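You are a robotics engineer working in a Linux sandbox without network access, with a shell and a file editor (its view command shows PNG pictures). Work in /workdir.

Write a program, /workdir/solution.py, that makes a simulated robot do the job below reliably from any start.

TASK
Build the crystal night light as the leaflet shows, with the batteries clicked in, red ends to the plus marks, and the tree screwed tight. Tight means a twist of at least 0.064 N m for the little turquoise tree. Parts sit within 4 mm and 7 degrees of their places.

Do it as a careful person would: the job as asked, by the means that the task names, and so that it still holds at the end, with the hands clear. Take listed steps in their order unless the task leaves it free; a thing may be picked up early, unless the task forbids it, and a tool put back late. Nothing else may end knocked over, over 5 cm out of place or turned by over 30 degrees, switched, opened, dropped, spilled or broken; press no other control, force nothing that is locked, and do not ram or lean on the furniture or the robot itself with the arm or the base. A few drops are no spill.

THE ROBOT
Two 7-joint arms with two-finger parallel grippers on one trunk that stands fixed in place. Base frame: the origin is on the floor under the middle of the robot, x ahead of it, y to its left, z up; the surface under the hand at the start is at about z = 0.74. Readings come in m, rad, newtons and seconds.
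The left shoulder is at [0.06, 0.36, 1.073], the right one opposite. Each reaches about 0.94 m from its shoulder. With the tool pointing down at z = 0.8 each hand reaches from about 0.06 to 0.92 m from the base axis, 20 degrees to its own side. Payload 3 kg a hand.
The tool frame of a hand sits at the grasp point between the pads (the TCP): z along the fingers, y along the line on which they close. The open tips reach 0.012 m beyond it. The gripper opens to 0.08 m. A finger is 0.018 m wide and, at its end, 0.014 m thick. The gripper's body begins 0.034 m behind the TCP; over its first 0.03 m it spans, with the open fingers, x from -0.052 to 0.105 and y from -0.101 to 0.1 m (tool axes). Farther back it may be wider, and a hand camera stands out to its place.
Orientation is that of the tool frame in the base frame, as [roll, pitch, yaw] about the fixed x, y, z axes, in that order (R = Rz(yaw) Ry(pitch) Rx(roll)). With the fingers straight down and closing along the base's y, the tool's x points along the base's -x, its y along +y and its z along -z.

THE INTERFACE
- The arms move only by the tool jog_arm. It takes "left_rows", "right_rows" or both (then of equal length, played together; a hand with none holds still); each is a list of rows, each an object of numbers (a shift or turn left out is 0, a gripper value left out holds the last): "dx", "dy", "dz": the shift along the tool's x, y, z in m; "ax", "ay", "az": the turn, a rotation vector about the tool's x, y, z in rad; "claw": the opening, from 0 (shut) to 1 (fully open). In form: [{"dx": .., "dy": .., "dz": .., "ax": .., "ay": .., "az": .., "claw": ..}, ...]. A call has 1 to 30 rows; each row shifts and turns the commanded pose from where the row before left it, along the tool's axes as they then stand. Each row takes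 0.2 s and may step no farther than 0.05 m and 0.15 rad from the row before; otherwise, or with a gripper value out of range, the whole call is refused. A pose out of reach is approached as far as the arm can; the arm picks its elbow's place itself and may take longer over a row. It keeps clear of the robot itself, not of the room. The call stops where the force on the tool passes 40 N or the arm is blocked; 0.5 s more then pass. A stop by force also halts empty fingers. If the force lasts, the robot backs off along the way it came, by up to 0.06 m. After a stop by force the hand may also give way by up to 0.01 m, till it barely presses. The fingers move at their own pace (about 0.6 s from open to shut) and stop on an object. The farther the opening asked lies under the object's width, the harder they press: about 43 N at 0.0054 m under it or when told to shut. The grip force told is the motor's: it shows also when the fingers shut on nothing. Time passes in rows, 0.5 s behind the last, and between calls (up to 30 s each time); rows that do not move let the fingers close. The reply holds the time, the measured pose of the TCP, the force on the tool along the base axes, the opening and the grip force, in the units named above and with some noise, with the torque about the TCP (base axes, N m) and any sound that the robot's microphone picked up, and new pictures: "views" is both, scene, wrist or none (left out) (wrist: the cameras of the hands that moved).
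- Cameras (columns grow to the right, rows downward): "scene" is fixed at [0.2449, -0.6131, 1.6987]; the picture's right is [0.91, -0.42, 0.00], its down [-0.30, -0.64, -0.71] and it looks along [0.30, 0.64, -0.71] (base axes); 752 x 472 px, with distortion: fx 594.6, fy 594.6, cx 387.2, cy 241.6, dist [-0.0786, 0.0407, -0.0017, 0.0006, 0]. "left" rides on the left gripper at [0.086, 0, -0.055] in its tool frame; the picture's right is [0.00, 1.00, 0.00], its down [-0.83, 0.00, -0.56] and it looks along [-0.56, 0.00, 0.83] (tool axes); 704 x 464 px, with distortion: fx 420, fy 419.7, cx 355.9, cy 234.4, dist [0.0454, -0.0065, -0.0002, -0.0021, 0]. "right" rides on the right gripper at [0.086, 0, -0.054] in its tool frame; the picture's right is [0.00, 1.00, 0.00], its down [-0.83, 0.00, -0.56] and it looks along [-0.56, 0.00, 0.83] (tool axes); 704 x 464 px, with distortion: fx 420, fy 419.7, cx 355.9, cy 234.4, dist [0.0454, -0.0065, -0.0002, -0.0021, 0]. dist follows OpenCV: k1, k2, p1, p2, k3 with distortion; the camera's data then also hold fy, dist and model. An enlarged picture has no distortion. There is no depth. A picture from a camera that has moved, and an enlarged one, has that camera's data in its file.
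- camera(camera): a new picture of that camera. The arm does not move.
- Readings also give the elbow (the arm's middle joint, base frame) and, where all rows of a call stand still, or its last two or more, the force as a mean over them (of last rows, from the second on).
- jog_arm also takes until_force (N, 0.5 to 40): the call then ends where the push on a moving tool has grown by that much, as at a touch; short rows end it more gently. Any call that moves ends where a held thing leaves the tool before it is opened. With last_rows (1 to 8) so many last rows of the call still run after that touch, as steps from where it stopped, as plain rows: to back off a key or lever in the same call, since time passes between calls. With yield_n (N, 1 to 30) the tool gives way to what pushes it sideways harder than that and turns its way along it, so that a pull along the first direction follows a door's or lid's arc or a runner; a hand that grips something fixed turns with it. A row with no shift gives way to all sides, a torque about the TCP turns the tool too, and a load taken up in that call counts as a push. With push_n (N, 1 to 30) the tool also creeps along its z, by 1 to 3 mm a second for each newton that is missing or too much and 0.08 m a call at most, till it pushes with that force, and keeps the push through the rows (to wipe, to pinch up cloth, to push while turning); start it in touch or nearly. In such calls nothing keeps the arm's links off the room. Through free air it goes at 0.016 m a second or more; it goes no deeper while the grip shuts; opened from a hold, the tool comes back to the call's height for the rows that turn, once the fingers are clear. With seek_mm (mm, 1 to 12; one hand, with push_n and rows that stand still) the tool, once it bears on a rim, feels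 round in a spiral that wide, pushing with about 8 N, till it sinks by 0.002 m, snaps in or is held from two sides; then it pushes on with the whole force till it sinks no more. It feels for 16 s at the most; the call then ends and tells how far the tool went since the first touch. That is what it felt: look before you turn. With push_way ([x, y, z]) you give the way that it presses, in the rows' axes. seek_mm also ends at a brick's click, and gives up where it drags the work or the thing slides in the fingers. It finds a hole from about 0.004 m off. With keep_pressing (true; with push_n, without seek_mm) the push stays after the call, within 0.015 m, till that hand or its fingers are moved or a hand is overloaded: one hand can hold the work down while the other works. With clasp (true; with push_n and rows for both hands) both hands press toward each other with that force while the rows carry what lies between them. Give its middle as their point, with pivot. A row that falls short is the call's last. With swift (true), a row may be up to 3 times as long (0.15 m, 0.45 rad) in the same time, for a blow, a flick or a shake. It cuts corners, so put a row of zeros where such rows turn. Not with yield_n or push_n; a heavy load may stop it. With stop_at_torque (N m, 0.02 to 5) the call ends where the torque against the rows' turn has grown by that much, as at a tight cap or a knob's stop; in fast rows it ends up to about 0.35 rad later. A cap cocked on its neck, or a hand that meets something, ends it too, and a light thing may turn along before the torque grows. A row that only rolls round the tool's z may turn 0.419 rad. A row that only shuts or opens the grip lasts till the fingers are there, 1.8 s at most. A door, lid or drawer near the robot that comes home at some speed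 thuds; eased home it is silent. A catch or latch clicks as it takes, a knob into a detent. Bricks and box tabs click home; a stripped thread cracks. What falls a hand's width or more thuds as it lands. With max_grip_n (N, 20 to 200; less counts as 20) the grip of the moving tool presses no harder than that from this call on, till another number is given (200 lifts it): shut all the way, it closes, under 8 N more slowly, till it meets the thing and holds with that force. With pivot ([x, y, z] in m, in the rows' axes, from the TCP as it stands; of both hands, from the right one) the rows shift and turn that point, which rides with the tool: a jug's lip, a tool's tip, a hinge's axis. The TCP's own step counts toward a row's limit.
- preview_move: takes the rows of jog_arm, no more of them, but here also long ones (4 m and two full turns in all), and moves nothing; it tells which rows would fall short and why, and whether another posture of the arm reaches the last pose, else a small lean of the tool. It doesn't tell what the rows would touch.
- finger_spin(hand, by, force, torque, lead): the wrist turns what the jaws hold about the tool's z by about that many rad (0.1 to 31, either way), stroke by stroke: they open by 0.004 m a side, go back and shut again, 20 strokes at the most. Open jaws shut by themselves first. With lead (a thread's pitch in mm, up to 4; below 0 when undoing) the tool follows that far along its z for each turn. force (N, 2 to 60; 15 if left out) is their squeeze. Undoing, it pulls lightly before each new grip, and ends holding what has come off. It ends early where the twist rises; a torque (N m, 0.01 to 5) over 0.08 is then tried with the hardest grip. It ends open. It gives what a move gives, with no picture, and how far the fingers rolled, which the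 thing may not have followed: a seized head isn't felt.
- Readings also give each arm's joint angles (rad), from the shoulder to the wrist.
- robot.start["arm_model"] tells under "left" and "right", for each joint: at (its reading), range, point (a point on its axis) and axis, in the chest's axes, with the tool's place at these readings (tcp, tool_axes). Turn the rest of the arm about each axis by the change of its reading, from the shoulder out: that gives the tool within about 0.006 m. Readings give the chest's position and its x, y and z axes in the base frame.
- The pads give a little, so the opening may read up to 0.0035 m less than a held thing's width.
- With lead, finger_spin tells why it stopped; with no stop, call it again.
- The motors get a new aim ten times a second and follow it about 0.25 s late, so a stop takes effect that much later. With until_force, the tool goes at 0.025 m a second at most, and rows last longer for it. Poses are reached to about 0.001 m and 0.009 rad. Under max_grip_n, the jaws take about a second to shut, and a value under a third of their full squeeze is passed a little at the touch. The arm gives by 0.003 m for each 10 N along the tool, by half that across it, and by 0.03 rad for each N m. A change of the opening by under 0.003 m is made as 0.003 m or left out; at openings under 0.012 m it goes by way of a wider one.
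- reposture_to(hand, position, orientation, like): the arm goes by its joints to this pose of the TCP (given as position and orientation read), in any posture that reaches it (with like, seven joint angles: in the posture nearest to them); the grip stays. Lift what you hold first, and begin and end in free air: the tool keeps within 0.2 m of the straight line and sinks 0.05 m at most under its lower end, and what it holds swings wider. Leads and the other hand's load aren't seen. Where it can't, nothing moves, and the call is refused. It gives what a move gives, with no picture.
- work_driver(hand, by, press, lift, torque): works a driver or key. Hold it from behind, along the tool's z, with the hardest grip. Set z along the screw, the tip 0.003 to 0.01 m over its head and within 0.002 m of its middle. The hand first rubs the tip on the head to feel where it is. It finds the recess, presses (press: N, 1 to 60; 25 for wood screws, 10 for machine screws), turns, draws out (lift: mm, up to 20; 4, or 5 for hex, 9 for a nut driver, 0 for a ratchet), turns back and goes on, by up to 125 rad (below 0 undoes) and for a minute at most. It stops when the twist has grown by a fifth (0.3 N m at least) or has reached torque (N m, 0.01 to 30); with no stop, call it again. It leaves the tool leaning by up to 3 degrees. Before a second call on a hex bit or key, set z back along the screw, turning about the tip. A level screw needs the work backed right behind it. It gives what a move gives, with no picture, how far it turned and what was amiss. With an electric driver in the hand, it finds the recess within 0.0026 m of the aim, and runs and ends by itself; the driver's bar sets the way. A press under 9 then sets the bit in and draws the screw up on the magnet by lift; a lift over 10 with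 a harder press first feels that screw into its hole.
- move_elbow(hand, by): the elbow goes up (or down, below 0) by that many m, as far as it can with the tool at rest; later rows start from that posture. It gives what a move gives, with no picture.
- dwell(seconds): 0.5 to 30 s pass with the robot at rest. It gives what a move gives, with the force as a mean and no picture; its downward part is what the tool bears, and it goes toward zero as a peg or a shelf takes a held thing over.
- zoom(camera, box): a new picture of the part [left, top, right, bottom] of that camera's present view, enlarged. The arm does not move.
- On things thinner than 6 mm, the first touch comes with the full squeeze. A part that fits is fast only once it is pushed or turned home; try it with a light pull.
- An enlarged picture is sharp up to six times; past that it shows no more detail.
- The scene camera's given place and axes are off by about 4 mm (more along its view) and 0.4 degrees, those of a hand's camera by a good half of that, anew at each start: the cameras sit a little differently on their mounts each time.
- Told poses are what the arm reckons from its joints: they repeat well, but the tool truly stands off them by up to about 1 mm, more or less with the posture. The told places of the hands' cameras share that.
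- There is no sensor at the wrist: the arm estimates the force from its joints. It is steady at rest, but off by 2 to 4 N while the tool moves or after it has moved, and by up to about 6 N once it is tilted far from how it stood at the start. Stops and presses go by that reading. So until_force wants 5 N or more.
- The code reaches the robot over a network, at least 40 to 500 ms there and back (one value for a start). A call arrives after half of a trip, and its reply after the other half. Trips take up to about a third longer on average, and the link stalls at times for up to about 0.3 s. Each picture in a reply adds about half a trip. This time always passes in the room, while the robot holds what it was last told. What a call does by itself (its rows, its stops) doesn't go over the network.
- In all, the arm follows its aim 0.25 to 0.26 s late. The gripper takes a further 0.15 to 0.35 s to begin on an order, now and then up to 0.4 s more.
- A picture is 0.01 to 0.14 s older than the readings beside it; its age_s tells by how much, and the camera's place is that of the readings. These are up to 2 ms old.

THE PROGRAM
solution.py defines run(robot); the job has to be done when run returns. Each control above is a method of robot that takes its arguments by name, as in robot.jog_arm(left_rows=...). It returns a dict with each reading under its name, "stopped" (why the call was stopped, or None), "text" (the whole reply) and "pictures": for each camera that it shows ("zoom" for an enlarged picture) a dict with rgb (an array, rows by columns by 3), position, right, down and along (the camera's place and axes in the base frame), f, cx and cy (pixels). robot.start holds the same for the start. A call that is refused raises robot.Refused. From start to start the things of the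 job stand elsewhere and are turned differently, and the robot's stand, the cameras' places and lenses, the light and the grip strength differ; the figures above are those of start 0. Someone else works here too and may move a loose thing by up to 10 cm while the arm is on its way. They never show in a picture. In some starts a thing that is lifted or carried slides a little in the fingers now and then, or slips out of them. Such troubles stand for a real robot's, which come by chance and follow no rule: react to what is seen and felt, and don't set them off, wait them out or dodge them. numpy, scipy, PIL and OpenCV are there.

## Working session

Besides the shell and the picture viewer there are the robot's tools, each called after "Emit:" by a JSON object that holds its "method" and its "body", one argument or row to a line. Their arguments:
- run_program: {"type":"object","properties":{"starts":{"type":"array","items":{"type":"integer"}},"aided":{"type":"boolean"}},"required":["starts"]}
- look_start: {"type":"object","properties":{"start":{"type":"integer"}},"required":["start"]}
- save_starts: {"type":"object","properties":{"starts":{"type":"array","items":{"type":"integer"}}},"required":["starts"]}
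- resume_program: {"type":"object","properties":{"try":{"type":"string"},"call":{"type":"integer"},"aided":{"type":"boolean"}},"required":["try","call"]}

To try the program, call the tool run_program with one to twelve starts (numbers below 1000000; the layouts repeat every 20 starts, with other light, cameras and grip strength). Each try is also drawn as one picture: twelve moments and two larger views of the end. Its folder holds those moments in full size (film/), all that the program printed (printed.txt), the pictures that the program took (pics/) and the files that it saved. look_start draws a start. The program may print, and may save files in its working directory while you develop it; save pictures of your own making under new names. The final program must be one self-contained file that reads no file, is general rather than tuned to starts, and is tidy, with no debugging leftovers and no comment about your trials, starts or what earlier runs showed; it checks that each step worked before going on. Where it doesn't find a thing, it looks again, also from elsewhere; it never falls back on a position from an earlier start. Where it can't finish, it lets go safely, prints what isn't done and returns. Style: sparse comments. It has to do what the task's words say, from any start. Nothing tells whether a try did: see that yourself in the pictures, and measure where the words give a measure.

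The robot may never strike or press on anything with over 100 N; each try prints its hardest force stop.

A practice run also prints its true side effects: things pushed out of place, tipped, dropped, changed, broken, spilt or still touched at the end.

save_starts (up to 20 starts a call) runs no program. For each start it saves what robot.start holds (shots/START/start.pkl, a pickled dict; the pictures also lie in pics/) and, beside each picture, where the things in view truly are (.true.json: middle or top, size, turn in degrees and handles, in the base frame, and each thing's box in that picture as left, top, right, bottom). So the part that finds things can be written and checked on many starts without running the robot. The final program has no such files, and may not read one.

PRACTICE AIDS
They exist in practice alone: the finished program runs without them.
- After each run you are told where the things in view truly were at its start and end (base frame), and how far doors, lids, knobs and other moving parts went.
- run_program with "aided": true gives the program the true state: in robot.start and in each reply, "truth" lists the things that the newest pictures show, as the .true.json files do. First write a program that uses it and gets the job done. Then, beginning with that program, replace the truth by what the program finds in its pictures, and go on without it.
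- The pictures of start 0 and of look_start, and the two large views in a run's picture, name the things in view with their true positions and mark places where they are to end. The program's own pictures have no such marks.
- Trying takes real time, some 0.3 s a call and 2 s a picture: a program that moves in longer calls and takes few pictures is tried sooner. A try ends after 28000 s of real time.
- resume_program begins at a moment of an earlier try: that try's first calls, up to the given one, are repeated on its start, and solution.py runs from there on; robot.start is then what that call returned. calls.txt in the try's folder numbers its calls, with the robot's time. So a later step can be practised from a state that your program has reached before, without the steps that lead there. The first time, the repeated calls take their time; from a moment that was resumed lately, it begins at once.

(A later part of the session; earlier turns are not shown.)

```bash
cd /workdir; cat src/c_parts.py src/d_arm.py
```

```text
# ---------------------------------------------------------------- the kit (sizes in mm)

# A place for the fingers: the middle, the lines they may close on, the width there, how far below
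# the middle the tips reach, and the cost of choosing it.
Hold = namedtuple('Hold', 'middle lines width reach cost')


@dataclass(eq=False)
class Kind:
    name: str
    shapes: list                    # its outlines in pictures
    solids: list                    # cuboids to keep clear of
    spots: list                     # (colour, points) that tell it apart; the search starts from the first
    pitch: float                    # spacing of that search
    count: int = 1
    rests: tuple = (np.eye(4),)     # how it can lie on a level top
    heights: tuple = (0,)           # how high over the table that top can be
    yaws: tuple = (0, 90)           # the turns that look different
    twins: tuple = (0,)             # turns about its own z that look nearly alike
    holds: tuple = ()
    squeeze: float = 40

    def __post_init__(self):
        corners = np.vstack(self.solids)
        self.middle = (corners.min(0) + corners.max(0)) / 2
        self.skin = np.vstack([skin(solid, 10 * MM) for solid in self.solids])


BAYS = (0, -30, 30)
PINS = ((39, 18), (39, -18), (-39, -18))
SOCKETS = tuple(product((-33, 33), repeat=2))
PLINTH, BOARD_SEAT, BATTERY_SEAT, COVER_TOP, BOSS_TOP, SOCKET_DEPTH = 16.7, 41.4, 30, 49.5, 61.8, 10
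ALL_ROUND = unit(ring(1, 0, n=24)[:12])


def rim(half_x, half_y, z, n=4):
    """Points round a rectangle, beginning at a corner."""
    t = np.linspace(-1, 1, n + 1)
    points = grid(t * half_x, t * half_y, [z])
    return points[(np.abs(grid(t, t, [0])) > 0.99 * MM).any(1)]


def plus_mark(x, y, z):
    arm = np.array([(5.5, 1.25), (1.25, 1.25), (1.25, 5.5)])
    xy = np.vstack([arm @ np.linalg.matrix_power([[0, 1], [-1, 0]], k) for k in range(4)])
    return np.column_stack([xy + (x, y), np.full(12, z)]) * MM


def make_base():
    shapes = [Shape(slab(65.3, 65.3, 0.7, PLINTH), 'wood'),
              Shape(np.vstack([slab(48.2, 48.2, PLINTH, 19.5), slab(45.5, 45.5, 19.5, 21.7)]), 'blue')]
    solids = [slab(66, 66, 0, PLINTH), slab(48.5, 48.5, 0, 21.6), slab(4, 4, 0, BOARD_SEAT, -39, 18)]
    for y in BAYS:
        shapes += [Shape(plus_mark(37.4, y + 0.9, 21.7), 'red', loop=True),
                   Shape(slab(4.25, 1, 21.7, 21.7, -37.2, y), 'light')]
        for side in (-1, 1):
            shapes += [Shape(slab(1.45, 5.9, 21.7, 34.7, side * 27.6, y), None, True),
                       Shape(slab(1.45, 5.9, 34.7, 34.8, side * 27.6, y), 'light', True)]
            solids += [slab(3, 10.5, 0, 31, side * 17, y), slab(1.5, 6, 0, 34.7, side * 27.6, y)]
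    for x, y in PINS:
        shapes += [Shape(rod(3.95, 21.7, BOARD_SEAT, x, y, 16), 'brass', True),
                   Shape(rod(2, BOARD_SEAT, 48, x, y, 8), None, True)]
        solids += [slab(4, 4, 0, BOARD_SEAT, x, y), slab(2, 2, 0, 48, x, y)]
    shapes.append(Shape(rod(4, 21.7, BOARD_SEAT, -39, 18, 12), None, True))
    spots = [('walnut', rim(59, 59, PLINTH)), ('black', rim(44, 44, 21.7, 2)), ('red', grid([37.4], BAYS, [21.7]))]
    return Kind('base', shapes, solids, spots, 6, twins=(0, 90, 180, 270))


def make_battery():
    shapes = [Shape(rod(7.16, -25.2, 12.5), 'blue', True), Shape(rod(7.16, 12.5, 23.5), 'red', True),
              Shape(rod(2.7, 23.5, 25.2, n=8), None, True)]
    spots = [('blue', grid([0], [0, -4, 4], (-6, -22, -14, 6))), ('red', grid([0], [0, -4, 4], (17, 21)))]
    holds = [Hold((0, 0, z), [Y], 14.3, reach, abs(z) / 8 + (6 - reach) / 2)
             for z in (0, -3, 3, -12, 12, -19, 19) for reach in (6, 4, 1.8)]
    holds += [Hold((0, 0, 0), [Z], 50.4, reach, 1.5 + (6 - reach) / 3) for reach in (6, 3.5, 1.5)]
    return Kind('battery', shapes, [slab(7, 7, -25.2, 25.2)], spots, 3.5, 3, (along((0, 0, 7.16 * MM), X),),
                (0, 6, 12, 18, 24, 30), (0, 360), holds=holds)


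def make_board():
    shapes = [Shape(slab(44.8, 39.7, 0, 1.9), 'green'), Shape(slab(12.7, 8.5, 1.9, 11.8), 'dark', True)]
    shapes += [Shape(ring(5.2, 1.9, x, y), 'gold') for x, y in PINS]
    shapes += [Shape(slab(3.45, 3.45, 1.9, 3.2, x, y), 'gold', True) for x, y in SOCKETS]
    spots = [('green', np.vstack([rim(41.5, 36.5, 2, 2), grid((-20, 20), (-36, 36), [2]), grid([-39], [18], [2])])),
             ('black', slab(7, 4, 12, 12)), ('brass', np.vstack([ring(3.8, 2, x, y, 2) for x, y in PINS]))]
    holds = [Hold((0, 0, 7), [Y], 17, 3.8, 0), Hold((0, 0, 7), [X], 25.4, 3.8, 0.2)]
    return Kind('board', shapes, [slab(45, 40, 0, 1.8), slab(12.7, 8.5, 0, 11.8)], spots, 5,
                heights=(0, 16, 35), yaws=(0, 180), twins=(0, 180), holds=holds)


def make_cover():
    shapes = [Shape(slab(53.9, 53.9, 37.6, COVER_TOP), 'white'), Shape(rod(11.9, COVER_TOP, BOSS_TOP), 'brass', True),
              Shape(rod(3, BOSS_TOP, 71, n=8), None, True)]
    shapes += [Shape(ring(8.5, COVER_TOP, x, y), 'dark') for x, y in SOCKETS]
    spots = [('brass', ring(7.5, BOSS_TOP, n=6)), ('white', rim(49, 49, COVER_TOP))]
    solids = [slab(54, 54, 0, COVER_TOP - 0.2), slab(10, 10, 0, BOSS_TOP - 0.2), slab(2.5, 2.5, 0, 71)]
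    return Kind('cover', shapes, solids, spots, 4, heights=(0, PLINTH),
                holds=[Hold((0, 0, 56), ALL_ROUND, 23.8, 5.3, 0)], squeeze=70)


def make_crystal():
    shapes = [Shape(np.vstack([rod(8, 0.3, 27, n=6), ring(0.5, 37.2, n=6)]), 'pink', True)]
    spots = [('pink', np.vstack([grid([0], [0], (17, 33)), rod(5, 3, 25, n=4)]))]
    lines = unit(ring(1, 0, n=12)[:6])
    holds = [Hold((0, 0, 19.5), lines[1::2], 13.9, 7, 0), Hold((0, 0, 19.5), lines[::2], 16, 6, 1.5)]
    lying = shift(z=6.93 * MM) @ turn(X, np.pi / 2)
    return Kind('crystal', shapes, [slab(7.5, 7, 0, 37.5)], spots, 3, 4, (np.eye(4), lying), (0, 17), (0, 360),
                holds=holds)


def make_tree():
    crown = np.vstack([ring(24.5 * np.cos(a), 56.3 + 12 * np.sin(a), n=20) for a in np.linspace(-1.4, 1.4, 7)])
    shapes = [Shape(rod(12.7, 0.4, 11.6), 'brass', True), Shape(crown, 'teal', True),
              Shape(rod(3.5, 12, 46, n=8), None, True)]
    spots = [('teal', np.vstack([ring(0, 56, n=1), ring(17, 56, n=8)])), ('brass', ring(9, 6, n=8))]
    solids = [slab(11.5, 11.5, 0, 12), slab(4, 4, 0, 50), slab(22, 22, 45, 68)]
    lying = shift(z=12.3 * MM) @ turn(Y, 75.3 * DEG)
    return Kind('tree', shapes, solids, spots, 4, rests=(lying, np.eye(4)), yaws=(0, 360),
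                holds=[Hold((0, 0, 56.3), ALL_ROUND, 50, 14, 0)], squeeze=50)


def make_case():
    shapes = [Shape(rod(11.6, 150.5, 163.5), 'brass', True)]
    for a in (-56.6, 56.6):
        for z in (0, 141.2):
            shapes += [Shape(slab(55, 1.6, z, z + 3.3, 0, a), 'copper', True),
                       Shape(slab(1.6, 55, z, z + 3.3, a, 0), 'copper', True)]
        shapes += [Shape(slab(1.65, 1.65, 0, 144.5, a, b), 'copper', True) for b in (-56.7, 56.7)]
    spots = [('brass', ring(6, 163.5, n=6)), ('copper', np.vstack([rim(56.6, 56.6, 143), rim(56.6, 56.6, 72, 1)]))]
    return Kind('case', shapes, [slab(58.3, 58.3, 0, 144.5), slab(11, 11, 0, 164)], spots, 2.5, heights=(0, PLINTH),
                holds=[Hold((0, 0, 157), ALL_ROUND, 23.2, 10, 0)], squeeze=70)


def make_wood(name, half_x, half_y, height, yaws):
    solid = slab(half_x, half_y, 0, height)
    spots = [('wood', rim(half_x - 4, half_y - 4, height)), ('grey', rim(half_x + 13, half_y + 13, 0, 2))]
    return Kind(name, [Shape(solid, 'wood')], [solid], spots, 6, yaws=yaws)


def make_stand():
    shelves = [slab(26, 97, 14, 23, x) for x in (-78, 0, 78)]
    spots = [('pale', np.vstack([rim(21, 92, 23, 2) + (x * MM, 0, 0) for x in (-78, 0, 78)]))]
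    return Kind('stand', [Shape(s, 'brass') for s in shelves], [slab(105, 97, 0, 23), slab(8, 97, 0, 64, 147)],
                spots, 7, yaws=(0, 1))


def make_leaflet():
    """A folded card. Its frame leans back with the front, from the middle of the lower edge."""
    leaning = turn(Y, 20 * DEG)
    margin = np.vstack([grid([0], (200, 130, 60, -60, -130, -200), [9]), grid([0], (-202, 202), (50, 100))])
    beside = np.vstack([grid([-10], np.linspace(-200, 200, 6), [0]), grid([-3], (-222, 222), [0])])
    return Kind('leaflet', [Shape(grid([0], (-210, 210), (2, 282)), 'light')], [grid((0, 100), (-211, 211), (-5, 284))],
                [('white', margin), ('grey', carry(inv(leaning), beside))], 12, rests=(leaning,), yaws=(-24, 25))


BASE, BATTERY, BOARD, COVER = make_base(), make_battery(), make_board(), make_cover()
CRYSTAL, TREE, CASE = make_crystal(), make_tree(), make_case()
LEAFLET, STAND = make_leaflet(), make_stand()
BLOCK, REST = make_wood('block', 42, 42, 17, (0, 90)), make_wood('rest', 55, 20, 16, (0, 180))
SET_COVER = replace(COVER, heights=(PLINTH,))

# ---------------------------------------------------------------- the arm

DOWN = turn(Y, np.pi)
CAMERA = pose((0.086, 0, -0.055)) @ turn(Y, -34.2 * DEG) @ turn(Z, np.pi / 2)
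TIP = 11 * MM


def finger_solids(width):
    inner = width / 2 / MM
    return [grid(xs, (side * (inner + a), side * (inner + b)), zs) for side in (-1, 1)
            for xs, a, b, zs in (((-9, 9), 0, 14, (-8, TIP / MM)), ((-10, 10), 9, 21, (-17, -8)),
                                 ((-11, 11), 11, 27, (-36, -17)))]


def make_hand():
    """The shut hand as points, the room that each wants, and the side to which each moves on opening."""
    pieces = [(skin(solid, 6 * MM), 0.3, np.sign(solid[0, 1] + solid[-1, 1])) for solid in finger_solids(0)]
    pieces += [(skin(grid((-21, 21), (-99, 99), (-37, -37)), 9 * MM), 3.5, 0),
               (skin(grid((-23, 23), (-102, 102), (-150, -50)), 25 * MM), 4, 0),
               (skin(grid((-52, -30), (-17, 17), (-83, -46)), 12 * MM), 3, 0),
               (carry(CAMERA, skin(grid((-17, 17), (-12, 12), (-25, 1)), 12 * MM)), 4, 0),
               (grid([0], [0], range(-245, -130, 27)), 56, 0)]
    table = np.vstack([np.column_stack([p, np.full(len(p), room * MM), np.full(len(p), side)]) for p, room, side in pieces])
    return table[:, :3], table[:, 3], table[:, 4]


HAND, HAND_ROOM, HAND_SIDE = make_hand()


def hand_points(tools, widths):
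    local = HAND + np.reshape(widths, (-1, 1, 1)) / 2 * HAND_SIDE[:, None] * Y
    return local @ tools[:, :3, :3].swapaxes(1, 2) + tools[:, None, :3, 3]


def backed(tools, distance):
    """Tool poses drawn back, half way between straight up and along the fingers."""
    tools = np.array(tools)
    tools[..., :3, 3] += distance * unit(Z - tools[..., :3, 2])
    return tools


class Chain:
    """Kinematics of the left arm, for many postures at once."""

    def __init__(self, start):
        model = start['arm_model']['left']
        chest = pose(start['chest position'], np.transpose(start['chest axes']))
        self.rest = np.array(model['at'])
        self.low, self.high = np.transpose(model['range'])
        self.points = carry(chest, model['point'])
        self.axes = unit(np.array(model['axis']) @ chest[:3, :3].T)
        self.tool = chest @ pose(model['tcp'], Rotation.from_matrix(np.transpose(model['tool_axes'])).as_matrix())
        shoulder, upper, elbow, wrist = self.points[[0, 2, 3, 4]]
        hinge, back, side = self.axes[3:6]
        balls = [(3, (shoulder + upper) / 2, 75), (3, upper, 70), (3, elbow + 0.055 * hinge, 75),
                 (3, elbow - 0.055 * hinge, 75), (4, wrist + 0.37 * back, 75), (4, wrist + 0.3 * back, 72),
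                 (5, wrist + 0.22 * back, 68), (5, wrist + 0.15 * back - 0.065 * side, 55),
                 (5, wrist + 0.07 * back - 0.085 * side, 52), (5, wrist - 0.075 * side, 66), (5, wrist, 66)]
        self.ball_links, self.ball_points, radii = map(np.array, zip(*balls))
        self.ball_radii = radii * MM
        self.column = Box(grid((-85, 85), (-80, 80), (-400, 90)), pose(shoulder))

    def links(self, q):
        frames = [np.tile(np.eye(4), (len(q), 1, 1))]
        for point, axis, angle in zip(self.points, self.axes, (q - self.rest).T):
            joint = frames[0].copy()
            joint[:, :3, :3] = Rotation.from_rotvec(angle[:, None] * axis).as_matrix()
            joint[:, :3, 3] = point - joint[:, :3, :3] @ point
            frames.append(frames[-1] @ joint)
        return np.stack(frames, 1)

    def tools(self, q):
        return self.links(q)[:, 7] @ self.tool

    def balls(self, q):
        links = self.links(q)[:, self.ball_links]
        return np.einsum('nkij,kj->nki', links[..., :3, :3], self.ball_points) + links[..., :3, 3]

    def solve(self, targets, q, rounds=25):
        """Postures near q that reach the targets, and which of them do."""
        for _ in range(rounds):
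            links = self.links(q)
            tools = links[:, 7] @ self.tool
            twist = Rotation.from_matrix(targets[:, :3, :3] @ tools[:, :3, :3].swapaxes(1, 2)).as_rotvec()
            error = np.hstack([targets[:, :3, 3] - tools[:, :3, 3], 0.25 * twist])
            axes = np.einsum('nkij,kj->nki', links[:, :7, :3, :3], self.axes)
            points = np.einsum('nkij,kj->nki', links[:, :7, :3, :3], self.points) + links[:, :7, :3, 3]
            J = np.concatenate([np.cross(axes, tools[:, None, :3, 3] - points), 0.25 * axes], 2)
            ease = np.clip(np.minimum(q - self.low, self.high - q) / 0.5, 0.15, 1)[..., None] ** 2
            step = (ease * J @ np.linalg.solve(J.swapaxes(1, 2) @ (ease * J) + 1e-4 * np.eye(6), error[..., None]))[..., 0]
            step /= np.maximum(np.abs(step).max(1, keepdims=True) / 0.4, 1)
            q = np.clip(q + step, self.low + 0.06, self.high - 0.06)
        return q, np.linalg.norm(error, axis=1) < 0.5 * MM

    def seeds(self, targets):
        """For each target, postures to start from: the elbow up or swung aside, the wrist either way round."""
        offset = targets[:, :3, 3] - self.points[0]
        bearing = np.arctan2(offset[:, 1], offset[:, 0])
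        yaw = np.arctan2(-targets[:, 0, 1], targets[:, 1, 1])
        q = np.tile([(0, 0.3, 0, 2.0, 0, 1.0, 0), (0.9, 0.5, -0.7, 2.2, 0.4, 1.0, 0), (-0.7, 0.4, 0.6, 2.2, -0.3, 1.0, 0),
                     (1.4, 0.8, -1.3, 2.2, 0.9, 1.0, -0.4), (0.6, 0.3, -0.4, 2.8, 1.3, 0.2, -1.2),
                     (0.6, 0.3, -0.4, 2.8, 2.3, 0.2, -2.1), (-0.6, 0.3, 0.4, 2.8, -1.3, 0.2, 1.2),
                     (-0.6, 0.3, 0.4, 2.8, -2.3, 0.2, 2.1)], (len(targets), 1, 1))
        q[..., 0] -= bearing[:, None]
        q[..., 6] = (q[..., 6] + (yaw - bearing)[:, None] + 0.8 + np.pi) % (2 * np.pi) - np.pi - 0.8
        return np.clip(q, self.low + 0.1, self.high - 0.1)

    def strain(self, q):
        room = np.minimum(q - self.low, self.high - q) - (0, 0, 0, 0, 0, 0.25, 0)
        lift = self.balls(q)[:, 2:4, 2].mean(1) - self.points[0, 2]
        return 2 * np.exp(-room / 0.15).sum(1) + 2 * np.exp(-(q[:, 3] - 0.45) / 0.2) + 3 * (0.33 - lift)



class Arm:
    """The left arm, its gripper and its camera."""

    def __init__(self, robot):
        self.robot = robot
        self.chain = Chain(robot.start)
        self.mount = np.eye(4)
        self.grey = np.full(3, 115.0)
        self.note(robot.start)

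    def note(self, reply):
        self.T = pose(reply['left_position'], Rotation.from_euler('xyz', reply['left_orientation']).as_matrix())
        self.q = np.array(reply['left_joint angles'])
        self.width = reply['left_width']
        self.force = np.array(reply['left_ft_force'])
        self.stopped = reply.get('stopped')
        self.text = reply.get('text', '')
        return reply

    def jog(self, rows, **options):
        return self.note(self.robot.jog_arm(left_rows=rows, **options))

    def glide(self, goal, stride=15 * MM, **options):
        """A straight move in rows of about this stride. Tells whether it went all the way."""
        step = step_of(inv(self.T) @ goal)
        n = int(np.clip(np.ceil(max(np.linalg.norm(step[:3]) / stride, np.linalg.norm(step[3:]) / 0.09)), 1, 30))
        stations = [nudge(step * k / n) for k in range(n + 1)]
        self.jog([dict(zip(('dx', 'dy', 'dz', 'ax', 'ay', 'az'), step_of(inv(a) @ b).tolist()))
                  for a, b in zip(stations, stations[1:])], **options)
        return not self.stopped

    def reach(self, goal, tolerance=0.3 * MM, **options):
        for _ in range(4):
            if apart(self.T, goal) < tolerance and angle_between(self.T, goal) < 10 * tolerance:
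                return
            if not self.glide(goal, **options):
                raise Trouble(f'the hand was stopped: {self.stopped}')
        if apart(self.T, goal) > 1.5 * MM + tolerance:
            raise Trouble('the arm fell short')

    def swing(self, q):
        T = self.chain.tools(q[None])[0]
        self.note(self.robot.reposture_to(hand='left', position=T[:3, 3].tolist(), like=q.tolist(),
                                          orientation=Rotation.from_matrix(T[:3, :3]).as_euler('xyz').tolist()))
        if self.stopped:
            raise Trouble(f'the arm was stopped: {self.stopped}')

    def open(self, width):
        self.jog([{'claw': float(np.clip(width / 0.08, 0, 1))}, {}])

    def shut(self, squeeze):
        self.jog([{'claw': 0.0}, {}, {}], max_grip_n=squeeze)

    def look(self):
        picture = self.jog([{}], views='wrist')['pictures']['left']
        view = View(picture, self.mount, [Box(solid, self.T, 2 * MM) for solid in finger_solids(self.width)])
        view.balance(self.grey)
        return view
```

```bash
cd /workdir; cat src/e_scene.py src/f_plan.py
```

```text
# ---------------------------------------------------------------- finding things

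@dataclass(eq=False)
class Thing:
    kind: Kind
    T: np.ndarray
    merit: float = 1.0

    @property
    def middle(self):
        return carry(self.T, self.kind.middle)

    def boxes(self, grow=0.0):
        return [Box(solid, self.T, grow) for solid in self.kind.solids]


def screens(things):
    """What can hide one thing from a camera: the others, unless they are clear."""
    return [box for thing in things if thing.kind not in (CASE, REST, STAND) for box in thing.boxes()]


def likeness(views, kind, poses, others=()):
    """For each pose, the share of the kind's spots in sight that have their colour."""
    hits, seen = np.zeros((2, len(poses)))
    for colour, spots in kind.spots:
        points = np.einsum('nij,kj->nki', poses[:, :3, :3], spots) + poses[:, None, :3, 3]
        for view in views:
            pixels = view.project(points)
            shown = view.frames(pixels) & pick_pixels(view.clear, pixels)
            for box in others:
                shown &= ~box.hides(points, view.T[:3, 3])
            seen += shown.sum(1)
            hits += (shown & pick_pixels(view.colour(colour), pixels)).sum(1)
    return hits / (seen + 0.15 * sum(len(spots) for _, spots in kind.spots))


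def guesses(views, kind, rest, table, allowed, others):
    """Poses that put the kind's first spot on a pixel of its colour, and which of them rest on another thing."""
    colour, spots = kind.spots[0]
    offsets = carry(rest, np.vstack([points for _, points in kind.spots])) - carry(rest, spots[0])
    step = np.clip(kind.pitch * MM / np.linalg.norm(offsets[:, :2], axis=1).max() / DEG, 2.5, 20)
    turns = [turn(Z, yaw * DEG) @ rest for yaw in np.arange(*kind.yaws, step)]
    poses, raised = [], []
    for height in kind.heights:
        z = table + height * MM + carry(rest, spots[0])[2]
        places = []
        for view in views:
            points = view.on_plane(np.argwhere(view.colour(colour) & view.clear)[:, ::-1], z)
            points = points[allowed(points, (height - kind.heights[0]) * MM)]
            places.append(points[view.sees(points, others)])
        cells, counts = np.unique(np.round(np.vstack(places)[:, :2] / (kind.pitch * MM)), axis=0, return_counts=True)
        cells = cells[counts >= 0.3 * np.percentile(np.r_[counts, 1], 90)]
        for turned in turns:
            batch = np.tile(turned, (len(cells), 1, 1))
            batch[:, :3, 3] = np.column_stack([cells * kind.pitch * MM, np.full(len(cells), z)]) - turned[:3, :3] @ spots[0]
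            poses.append(batch)
            raised.append(np.full(len(cells), height > kind.heights[0]))
    return np.concatenate(poses), np.concatenate(raised)


def merit(views, kind, T, others):
    return likeness(views, kind, T[None], others)[0] * agreement(views, kind.shapes, T, 1.5 * MM, others)


def refine(views, kind, T, raised, others):
    reach = max(kind.pitch, 4)
    play = leeway(reach, 5, 6, 8) if raised else leeway(reach, 1.5, 0.1, 8)
    return fit(views, kind.shapes, T, pose(carry(T, kind.middle)), play, (reach, reach / 2, 2, 1.5), others)


def locate(views, kind, table, allowed, others):
    """Whatever looks like this kind, best first."""
    found = []
    size = np.ptp(kind.skin, axis=0).min()
    for rest in kind.rests:
        poses, raised = guesses(views, kind, rest, table, allowed, others)
        scores = likeness(views, kind, poses) - 0.04 * raised
        middles = poses[:, :3, :3] @ kind.middle + poses[:, :3, 3]
        for _ in range(2 * kind.count + 1):
            if scores.max(initial=0) < 0.4:
                break
            best = np.argmax(scores)
            scores[np.linalg.norm(middles - middles[best], axis=1) < max(size, 25 * MM)] = 0
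            for twin in kind.twins:
                T = refine(views, kind, poses[best] @ turn(Z, twin * DEG), raised[best], others)
                found.append(Thing(kind, T, merit(views, kind, T, others) - 0.04 * raised[best]))
    return sorted(found, key=lambda thing: -thing.merit)


def find_border(views, table, lines):
    """Of these parallel lines on the table's level, the first along which the colour changes."""
    lines = lines + table * Z
    steps = []
    for view in views:
        pixels = view.project(lines)
        colours = np.where((view.frames(pixels) & pick_pixels(view.clear, pixels))[..., None],
                           pick_pixels(view.rgb, pixels), np.nan)
        steps.append(np.abs(colours[4:] - colours[:-4]).max(-1))
    rows = [row[np.isfinite(row)] for row in np.hstack(steps)]
    strength = np.array([np.percentile(row, 33) if len(row) > 12 else 0 for row in rows])
    if strength.max() < 6:
        return None
    first = np.argmax(strength > max(5, 0.4 * strength.max()))
    return lines[2 + first + np.argmax(strength[first:first + 5]), 0]


class Scene:
    """The table and what is on it."""

    def __init__(self):
        self.table = 0.74
        self.front, self.left = 0.2, 0.5
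        self.fixed = []
        self.loose = []
        self.carrier = None
        self.fitted = []

    @property
    def things(self):
        return self.fixed + self.loose + ([self.carrier] if self.carrier else []) + self.fitted

    def of(self, kind):
        return [thing for thing in self.loose if thing.kind is kind]

    def screens(self, without=None):
        return screens([thing for thing in self.things if thing is not without])

    def obstacles(self, without=None):
        wall = Box(grid((-500, 1500), (10, 300), (0, 2000)), shift(y=self.left))
        return [wall] + [box for thing in self.things if thing is not without for box in thing.boxes()]

    def clearance(self, points, room, boxes):
        """For each set of points, the least spare room from the table and the boxes."""
        spare = (points[..., 2] - self.table - room).min(-1)
        low, high = points.min(1), points.max(1)
        for box in boxes:
            gaps = np.maximum(box.corners.min(0) - high, low - box.corners.max(0)).max(1)
            near = np.flatnonzero(gaps - np.max(room) < np.minimum(spare, 0.03))
            spare[near] = np.minimum(spare[near], (box.gap(points[near]) - room).min(-1))
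        return spare

    def allowed(self, points, height):
        """Whether these points are over the table, with something to rest on at that height."""
        x, y = points[:, 0] - self.front, self.left - points[:, 1]
        inside = (x > -0.01) & (x < 0.6) & (y > -0.01) & (y < 1.1)
        if height:
            below = points * (1, 1, 0) + (self.table + height) * Z
            tops = [box for thing in self.things for box in thing.boxes()
                    if thing.kind not in (LEAFLET, CASE) and box.corners[:, 2].max() > self.table + height - 7 * MM]
            inside &= np.any([box.gap(below) < 15 * MM for box in tops], 0)
        return inside

    def find_borders(self, views):
        front = find_border(views, self.table, grid(range(520, 100, -1), range(-100, 450, 10), [0]).reshape(420, -1, 3))
        left = find_border(views, self.table,
                           grid(range(300, 800, 10), range(400, 800), [0]).reshape(50, -1, 3).swapaxes(0, 1))
        if front is None or left is None:
            raise Trouble("the table's edges are not seen")
        self.front, self.left = front[0], left[1]

    def search(self, views, kind, count, least=0.25):
        """Up to so many things of this kind that take no other thing's place."""
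        found = []
        for thing in locate(views, kind, self.table, self.allowed, self.screens()) if count else []:
            core = thing.middle + 0.6 * (carry(thing.T, kind.skin) - thing.middle)
            rivals = [other for other in self.things + found if other.kind is kind]
            if thing.merit > least and len(found) < count and \
                    not any(box.gap(core).min() < 0 for other in rivals for box in other.boxes()):
                found.append(thing)
        return found

    def move_carrier(self, T):
        change = T @ inv(self.carrier.T)
        for thing in [self.carrier] + self.fitted:
            thing.T = change @ thing.T

    def update(self, views):
        """Finds everything anew. What is not seen again stays an obstacle, without merit."""
        earlier, self.loose = self.loose, []
        for kind in (LEAFLET, STAND):
            known, self.fixed = self.fixed, [thing for thing in self.fixed if thing.kind is not kind]
            self.fixed += self.search(views, kind, 1) or [thing for thing in known if thing.kind is kind]
        if self.carrier:
            kind, others = self.carrier.kind, self.screens(self.carrier)
            T = refine(views, kind, self.carrier.T, False, others)
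            if merit(views, kind, T, others) < 0.35:
                rivals = locate(views, kind, self.table, self.allowed, screens(self.fixed))
                T = rivals[0].T if rivals and rivals[0].merit > merit(views, kind, T, others) else T
            self.move_carrier(T)
        else:
            self.carrier = next(iter(self.search(views, BASE, 1, 0.2)), None)
        for kind in (BLOCK, REST, COVER, CASE, BOARD, TREE, BATTERY, CRYSTAL):
            missing = kind.count - sum(thing.kind.name == kind.name for thing in self.things)
            found = self.search(views, kind, missing)
            lost = [Thing(kind, thing.T, 0) for thing in earlier if thing.kind is kind
                    and all(apart(thing.T, other.T) > 12 * MM for other in found)]
            self.loose += (found + lost)[:missing]


# ---------------------------------------------------------------- planning

HOVER = 60 * MM
# grasp: the tool in the thing's frame; goal: the thing's pose when set down; over_*: the arm's postures.
Plan = namedtuple('Plan', 'cost grasp width opening goal over_thing over_goal')


def grasps(thing, leans):
    """Tool poses that hold the thing, with its width there and their cost."""
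    options = []
    for hold in thing.kind.holds:
        middle = carry(thing.T, np.array(hold.middle) * MM)
        for line in np.vstack([hold.lines, np.negative(hold.lines)]) @ thing.T[:3, :3].T:
            for lean in np.array(leans) * DEG if abs(line[2]) < 0.22 else []:
                z = carry(turn(line, lean), unit(line * line[2] - Z))
                depth = min((hold.reach - 9 * abs(np.sin(lean))) * MM / np.cos(lean) - TIP, -2 * MM)
                options.append((pose(middle + depth * z, np.column_stack([np.cross(line, z), line, z])),
                                hold.width * MM, hold.cost))
    return map(np.array, zip(*options))


def raised(poses, height):
    return shift(z=height) @ poses


class Planner:
    """Chooses grasps, postures and ways that keep clear of the scene."""

    def __init__(self, arm, scene):
        self.arm, self.scene, self.chain = arm, scene, arm.chain

    def hand_room(self, tools, widths, boxes):
        return self.scene.clearance(hand_points(tools, widths), HAND_ROOM, boxes + [self.chain.column])

    def arm_room(self, q, boxes):
        return self.scene.clearance(self.chain.balls(q), self.chain.ball_radii, boxes)

    def crowding(self, tools, widths, boxes):
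        """A cost for the hand at these poses and just over them; endless where it does not fit."""
        cost = np.full(len(tools), np.inf)
        fits = self.hand_room(tools, widths, boxes) > -0.3 * MM
        if fits.any():
            room = np.minimum(*[self.hand_room(backed(tools[fits], d), widths[fits], boxes) for d in (9 * MM, HOVER)])
            tilt = np.arccos(np.clip(-tools[fits, 2, 2], -1, 1))
            cost[fits] = np.where(room > 0, 2.5 * np.exp(-room / (3 * MM)) + 2 * tilt, np.inf)
        return cost

    def postures(self, lows, highs, boxes):
        """For pairs of tool poses, the best posture at the high one that goes on to the low one, and its cost."""
        seeds = self.chain.seeds(lows)
        n = seeds.shape[1]
        low, low_ok = self.chain.solve(np.repeat(lows, n, 0), seeds.reshape(-1, 7))
        high, high_ok = self.chain.solve(np.repeat(highs, n, 0), low)
        room = np.minimum(self.arm_room(low, boxes), self.arm_room(high, boxes))
        cost = np.maximum(self.chain.strain(low), self.chain.strain(high)) + 0.5 * np.abs(high - low).max(1)
        cost = np.where(low_ok & high_ok & (room > 0), cost + 2 * np.exp(-np.abs(room) / 0.015), np.inf).reshape(-1, n)
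        return high.reshape(-1, n, 7)[np.arange(len(lows)), cost.argmin(1)], cost.min(1)

    def rate(self, tools, highs, widths, boxes):
        """Postures and costs for the hand at these poses."""
        keys = np.round(np.column_stack([tools[:, :3].reshape(-1, 12), widths]), 4) + 0.0
        _, first, back = np.unique(keys, axis=0, return_index=True, return_inverse=True)
        cost, q = self.crowding(tools[first], widths[first], boxes), np.zeros((len(first), 7))
        fits = np.isfinite(cost)
        if fits.any():
            q[fits], extra = self.postures(tools[first[fits]], highs[first[fits]], boxes)
            cost[fits] += extra
        return q[back.ravel()], cost[back.ravel()]

    def plan(self, thing, goals, rise, leans, slack):
        """The best way to take the thing and set it on one of the goals, coming from so much higher."""
        boxes = self.scene.obstacles(thing)
        tools, widths, cost = grasps(thing, leans)
        tools, widths, cost = np.tile(tools, (2, 1, 1)), np.tile(widths, 2), np.r_[cost, cost + 1.5]
        openings = np.minimum(widths + np.repeat((16 * MM, 5 * MM), len(widths) // 2), 0.08)
        starts, extra = self.rate(tools, backed(tools, HOVER), openings, boxes)
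        cost = cost + extra
        order = np.argsort(cost)[:np.isfinite(cost).sum()]
        best = None
        for batch in np.array_split(order, len(order) // 16 + 1):
            if not len(batch) or best and best.cost < cost[batch[0]] + 1.5:
                break
            i, j = np.array(list(product(batch, range(len(goals))))).T
            held = inv(thing.T) @ tools[i]
            ends = np.array(goals)[j] @ held
            stops, extra = self.rate(ends, raised(ends, rise), widths[i] + slack, boxes)
            total = cost[i] + extra + 0.15 * np.abs(stops - starts[i]).sum(1)
            k = np.argmin(total)
            if total[k] < (best.cost if best else np.inf):
                best = Plan(total[k], held[k], widths[i[k]], openings[i[k]], goals[j[k]], starts[i[k]], stops[k])
        return best

    def free_spots(self, thing, count=3):
        """The roomiest places on the table for the thing, those near it first."""
        scene = self.scene
        spots = grid(range(70, 420, 12), range(-650, -120, 12), [5]) + (scene.front, scene.left, scene.table)
        room = np.min([box.gap(spots) - 0.5 * max(box.corners[:, 2].max() - scene.table - 0.04, 0) for box in
                       (box for other in scene.things if other is not thing for box in other.boxes())], 0)
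        cramped = np.maximum(0.33 - np.linalg.norm((spots - self.chain.points[0])[:, :2], axis=1), 0)
        score = np.minimum(room, 0.055) - 0.03 * np.linalg.norm(spots - thing.middle, axis=1) - cramped
        chosen = []
        while len(chosen) < count and score.max() > -1:
            spot = spots[np.argmax(score)]
            if room[np.argmax(score)] > 0.03:
                chosen.append(spot - 5 * MM * Z)
            score[np.linalg.norm(spots - spot, axis=1) < 0.06] = -1
        return chosen

    def passable(self, a, b, load, boxes):
        """Whether the straight way from one posture to another keeps clear."""
        q = np.linspace(a, b, int(np.abs(b - a).max() / 0.03) + 3)
        tools = self.chain.tools(q)
        room = np.minimum(self.hand_room(tools, self.arm.width, boxes), self.arm_room(q, boxes))
        if load:
            points = carry(load.T, load.kind.skin) @ tools[:, :3, :3].swapaxes(1, 2) + tools[:, None, :3, 3]
            room = np.minimum(room, self.scene.clearance(points, 0, boxes))
        way = np.linspace(0, 0.03 * np.abs(b - a).max(), len(q))
        return (room > np.minimum(np.minimum(room[0] + way, room[-1] + way[::-1]), 18 * MM) - 2 * MM).all()

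    def route(self, goal, load):
        """The postures to pass on the way to this one: none, or higher ones."""
        start, boxes = self.arm.q, self.scene.obstacles()
        if self.passable(start, goal, load, boxes):
            return [goal]
        between = np.linspace(start, goal, 5)
        for rise in (0.015, 0.04, 0.08, 0.13, 0.2, 0.3):
            tools = self.chain.tools(between)
            tools[:, 2, 3] = tools[[0, -1], 2, 3].max() + rise
            vias, _ = self.chain.solve(tools, between)
            for chosen in ([2], [1], [3], [0], [4], [1, 3], [0, 4], [0, 2, 4]):
                stops = [start, *vias[chosen], goal]
                if all(self.passable(a, b, load, boxes) for a, b in zip(stops, stops[1:])):
                    return stops[1:]
        raise Trouble('there is no clear way')
```

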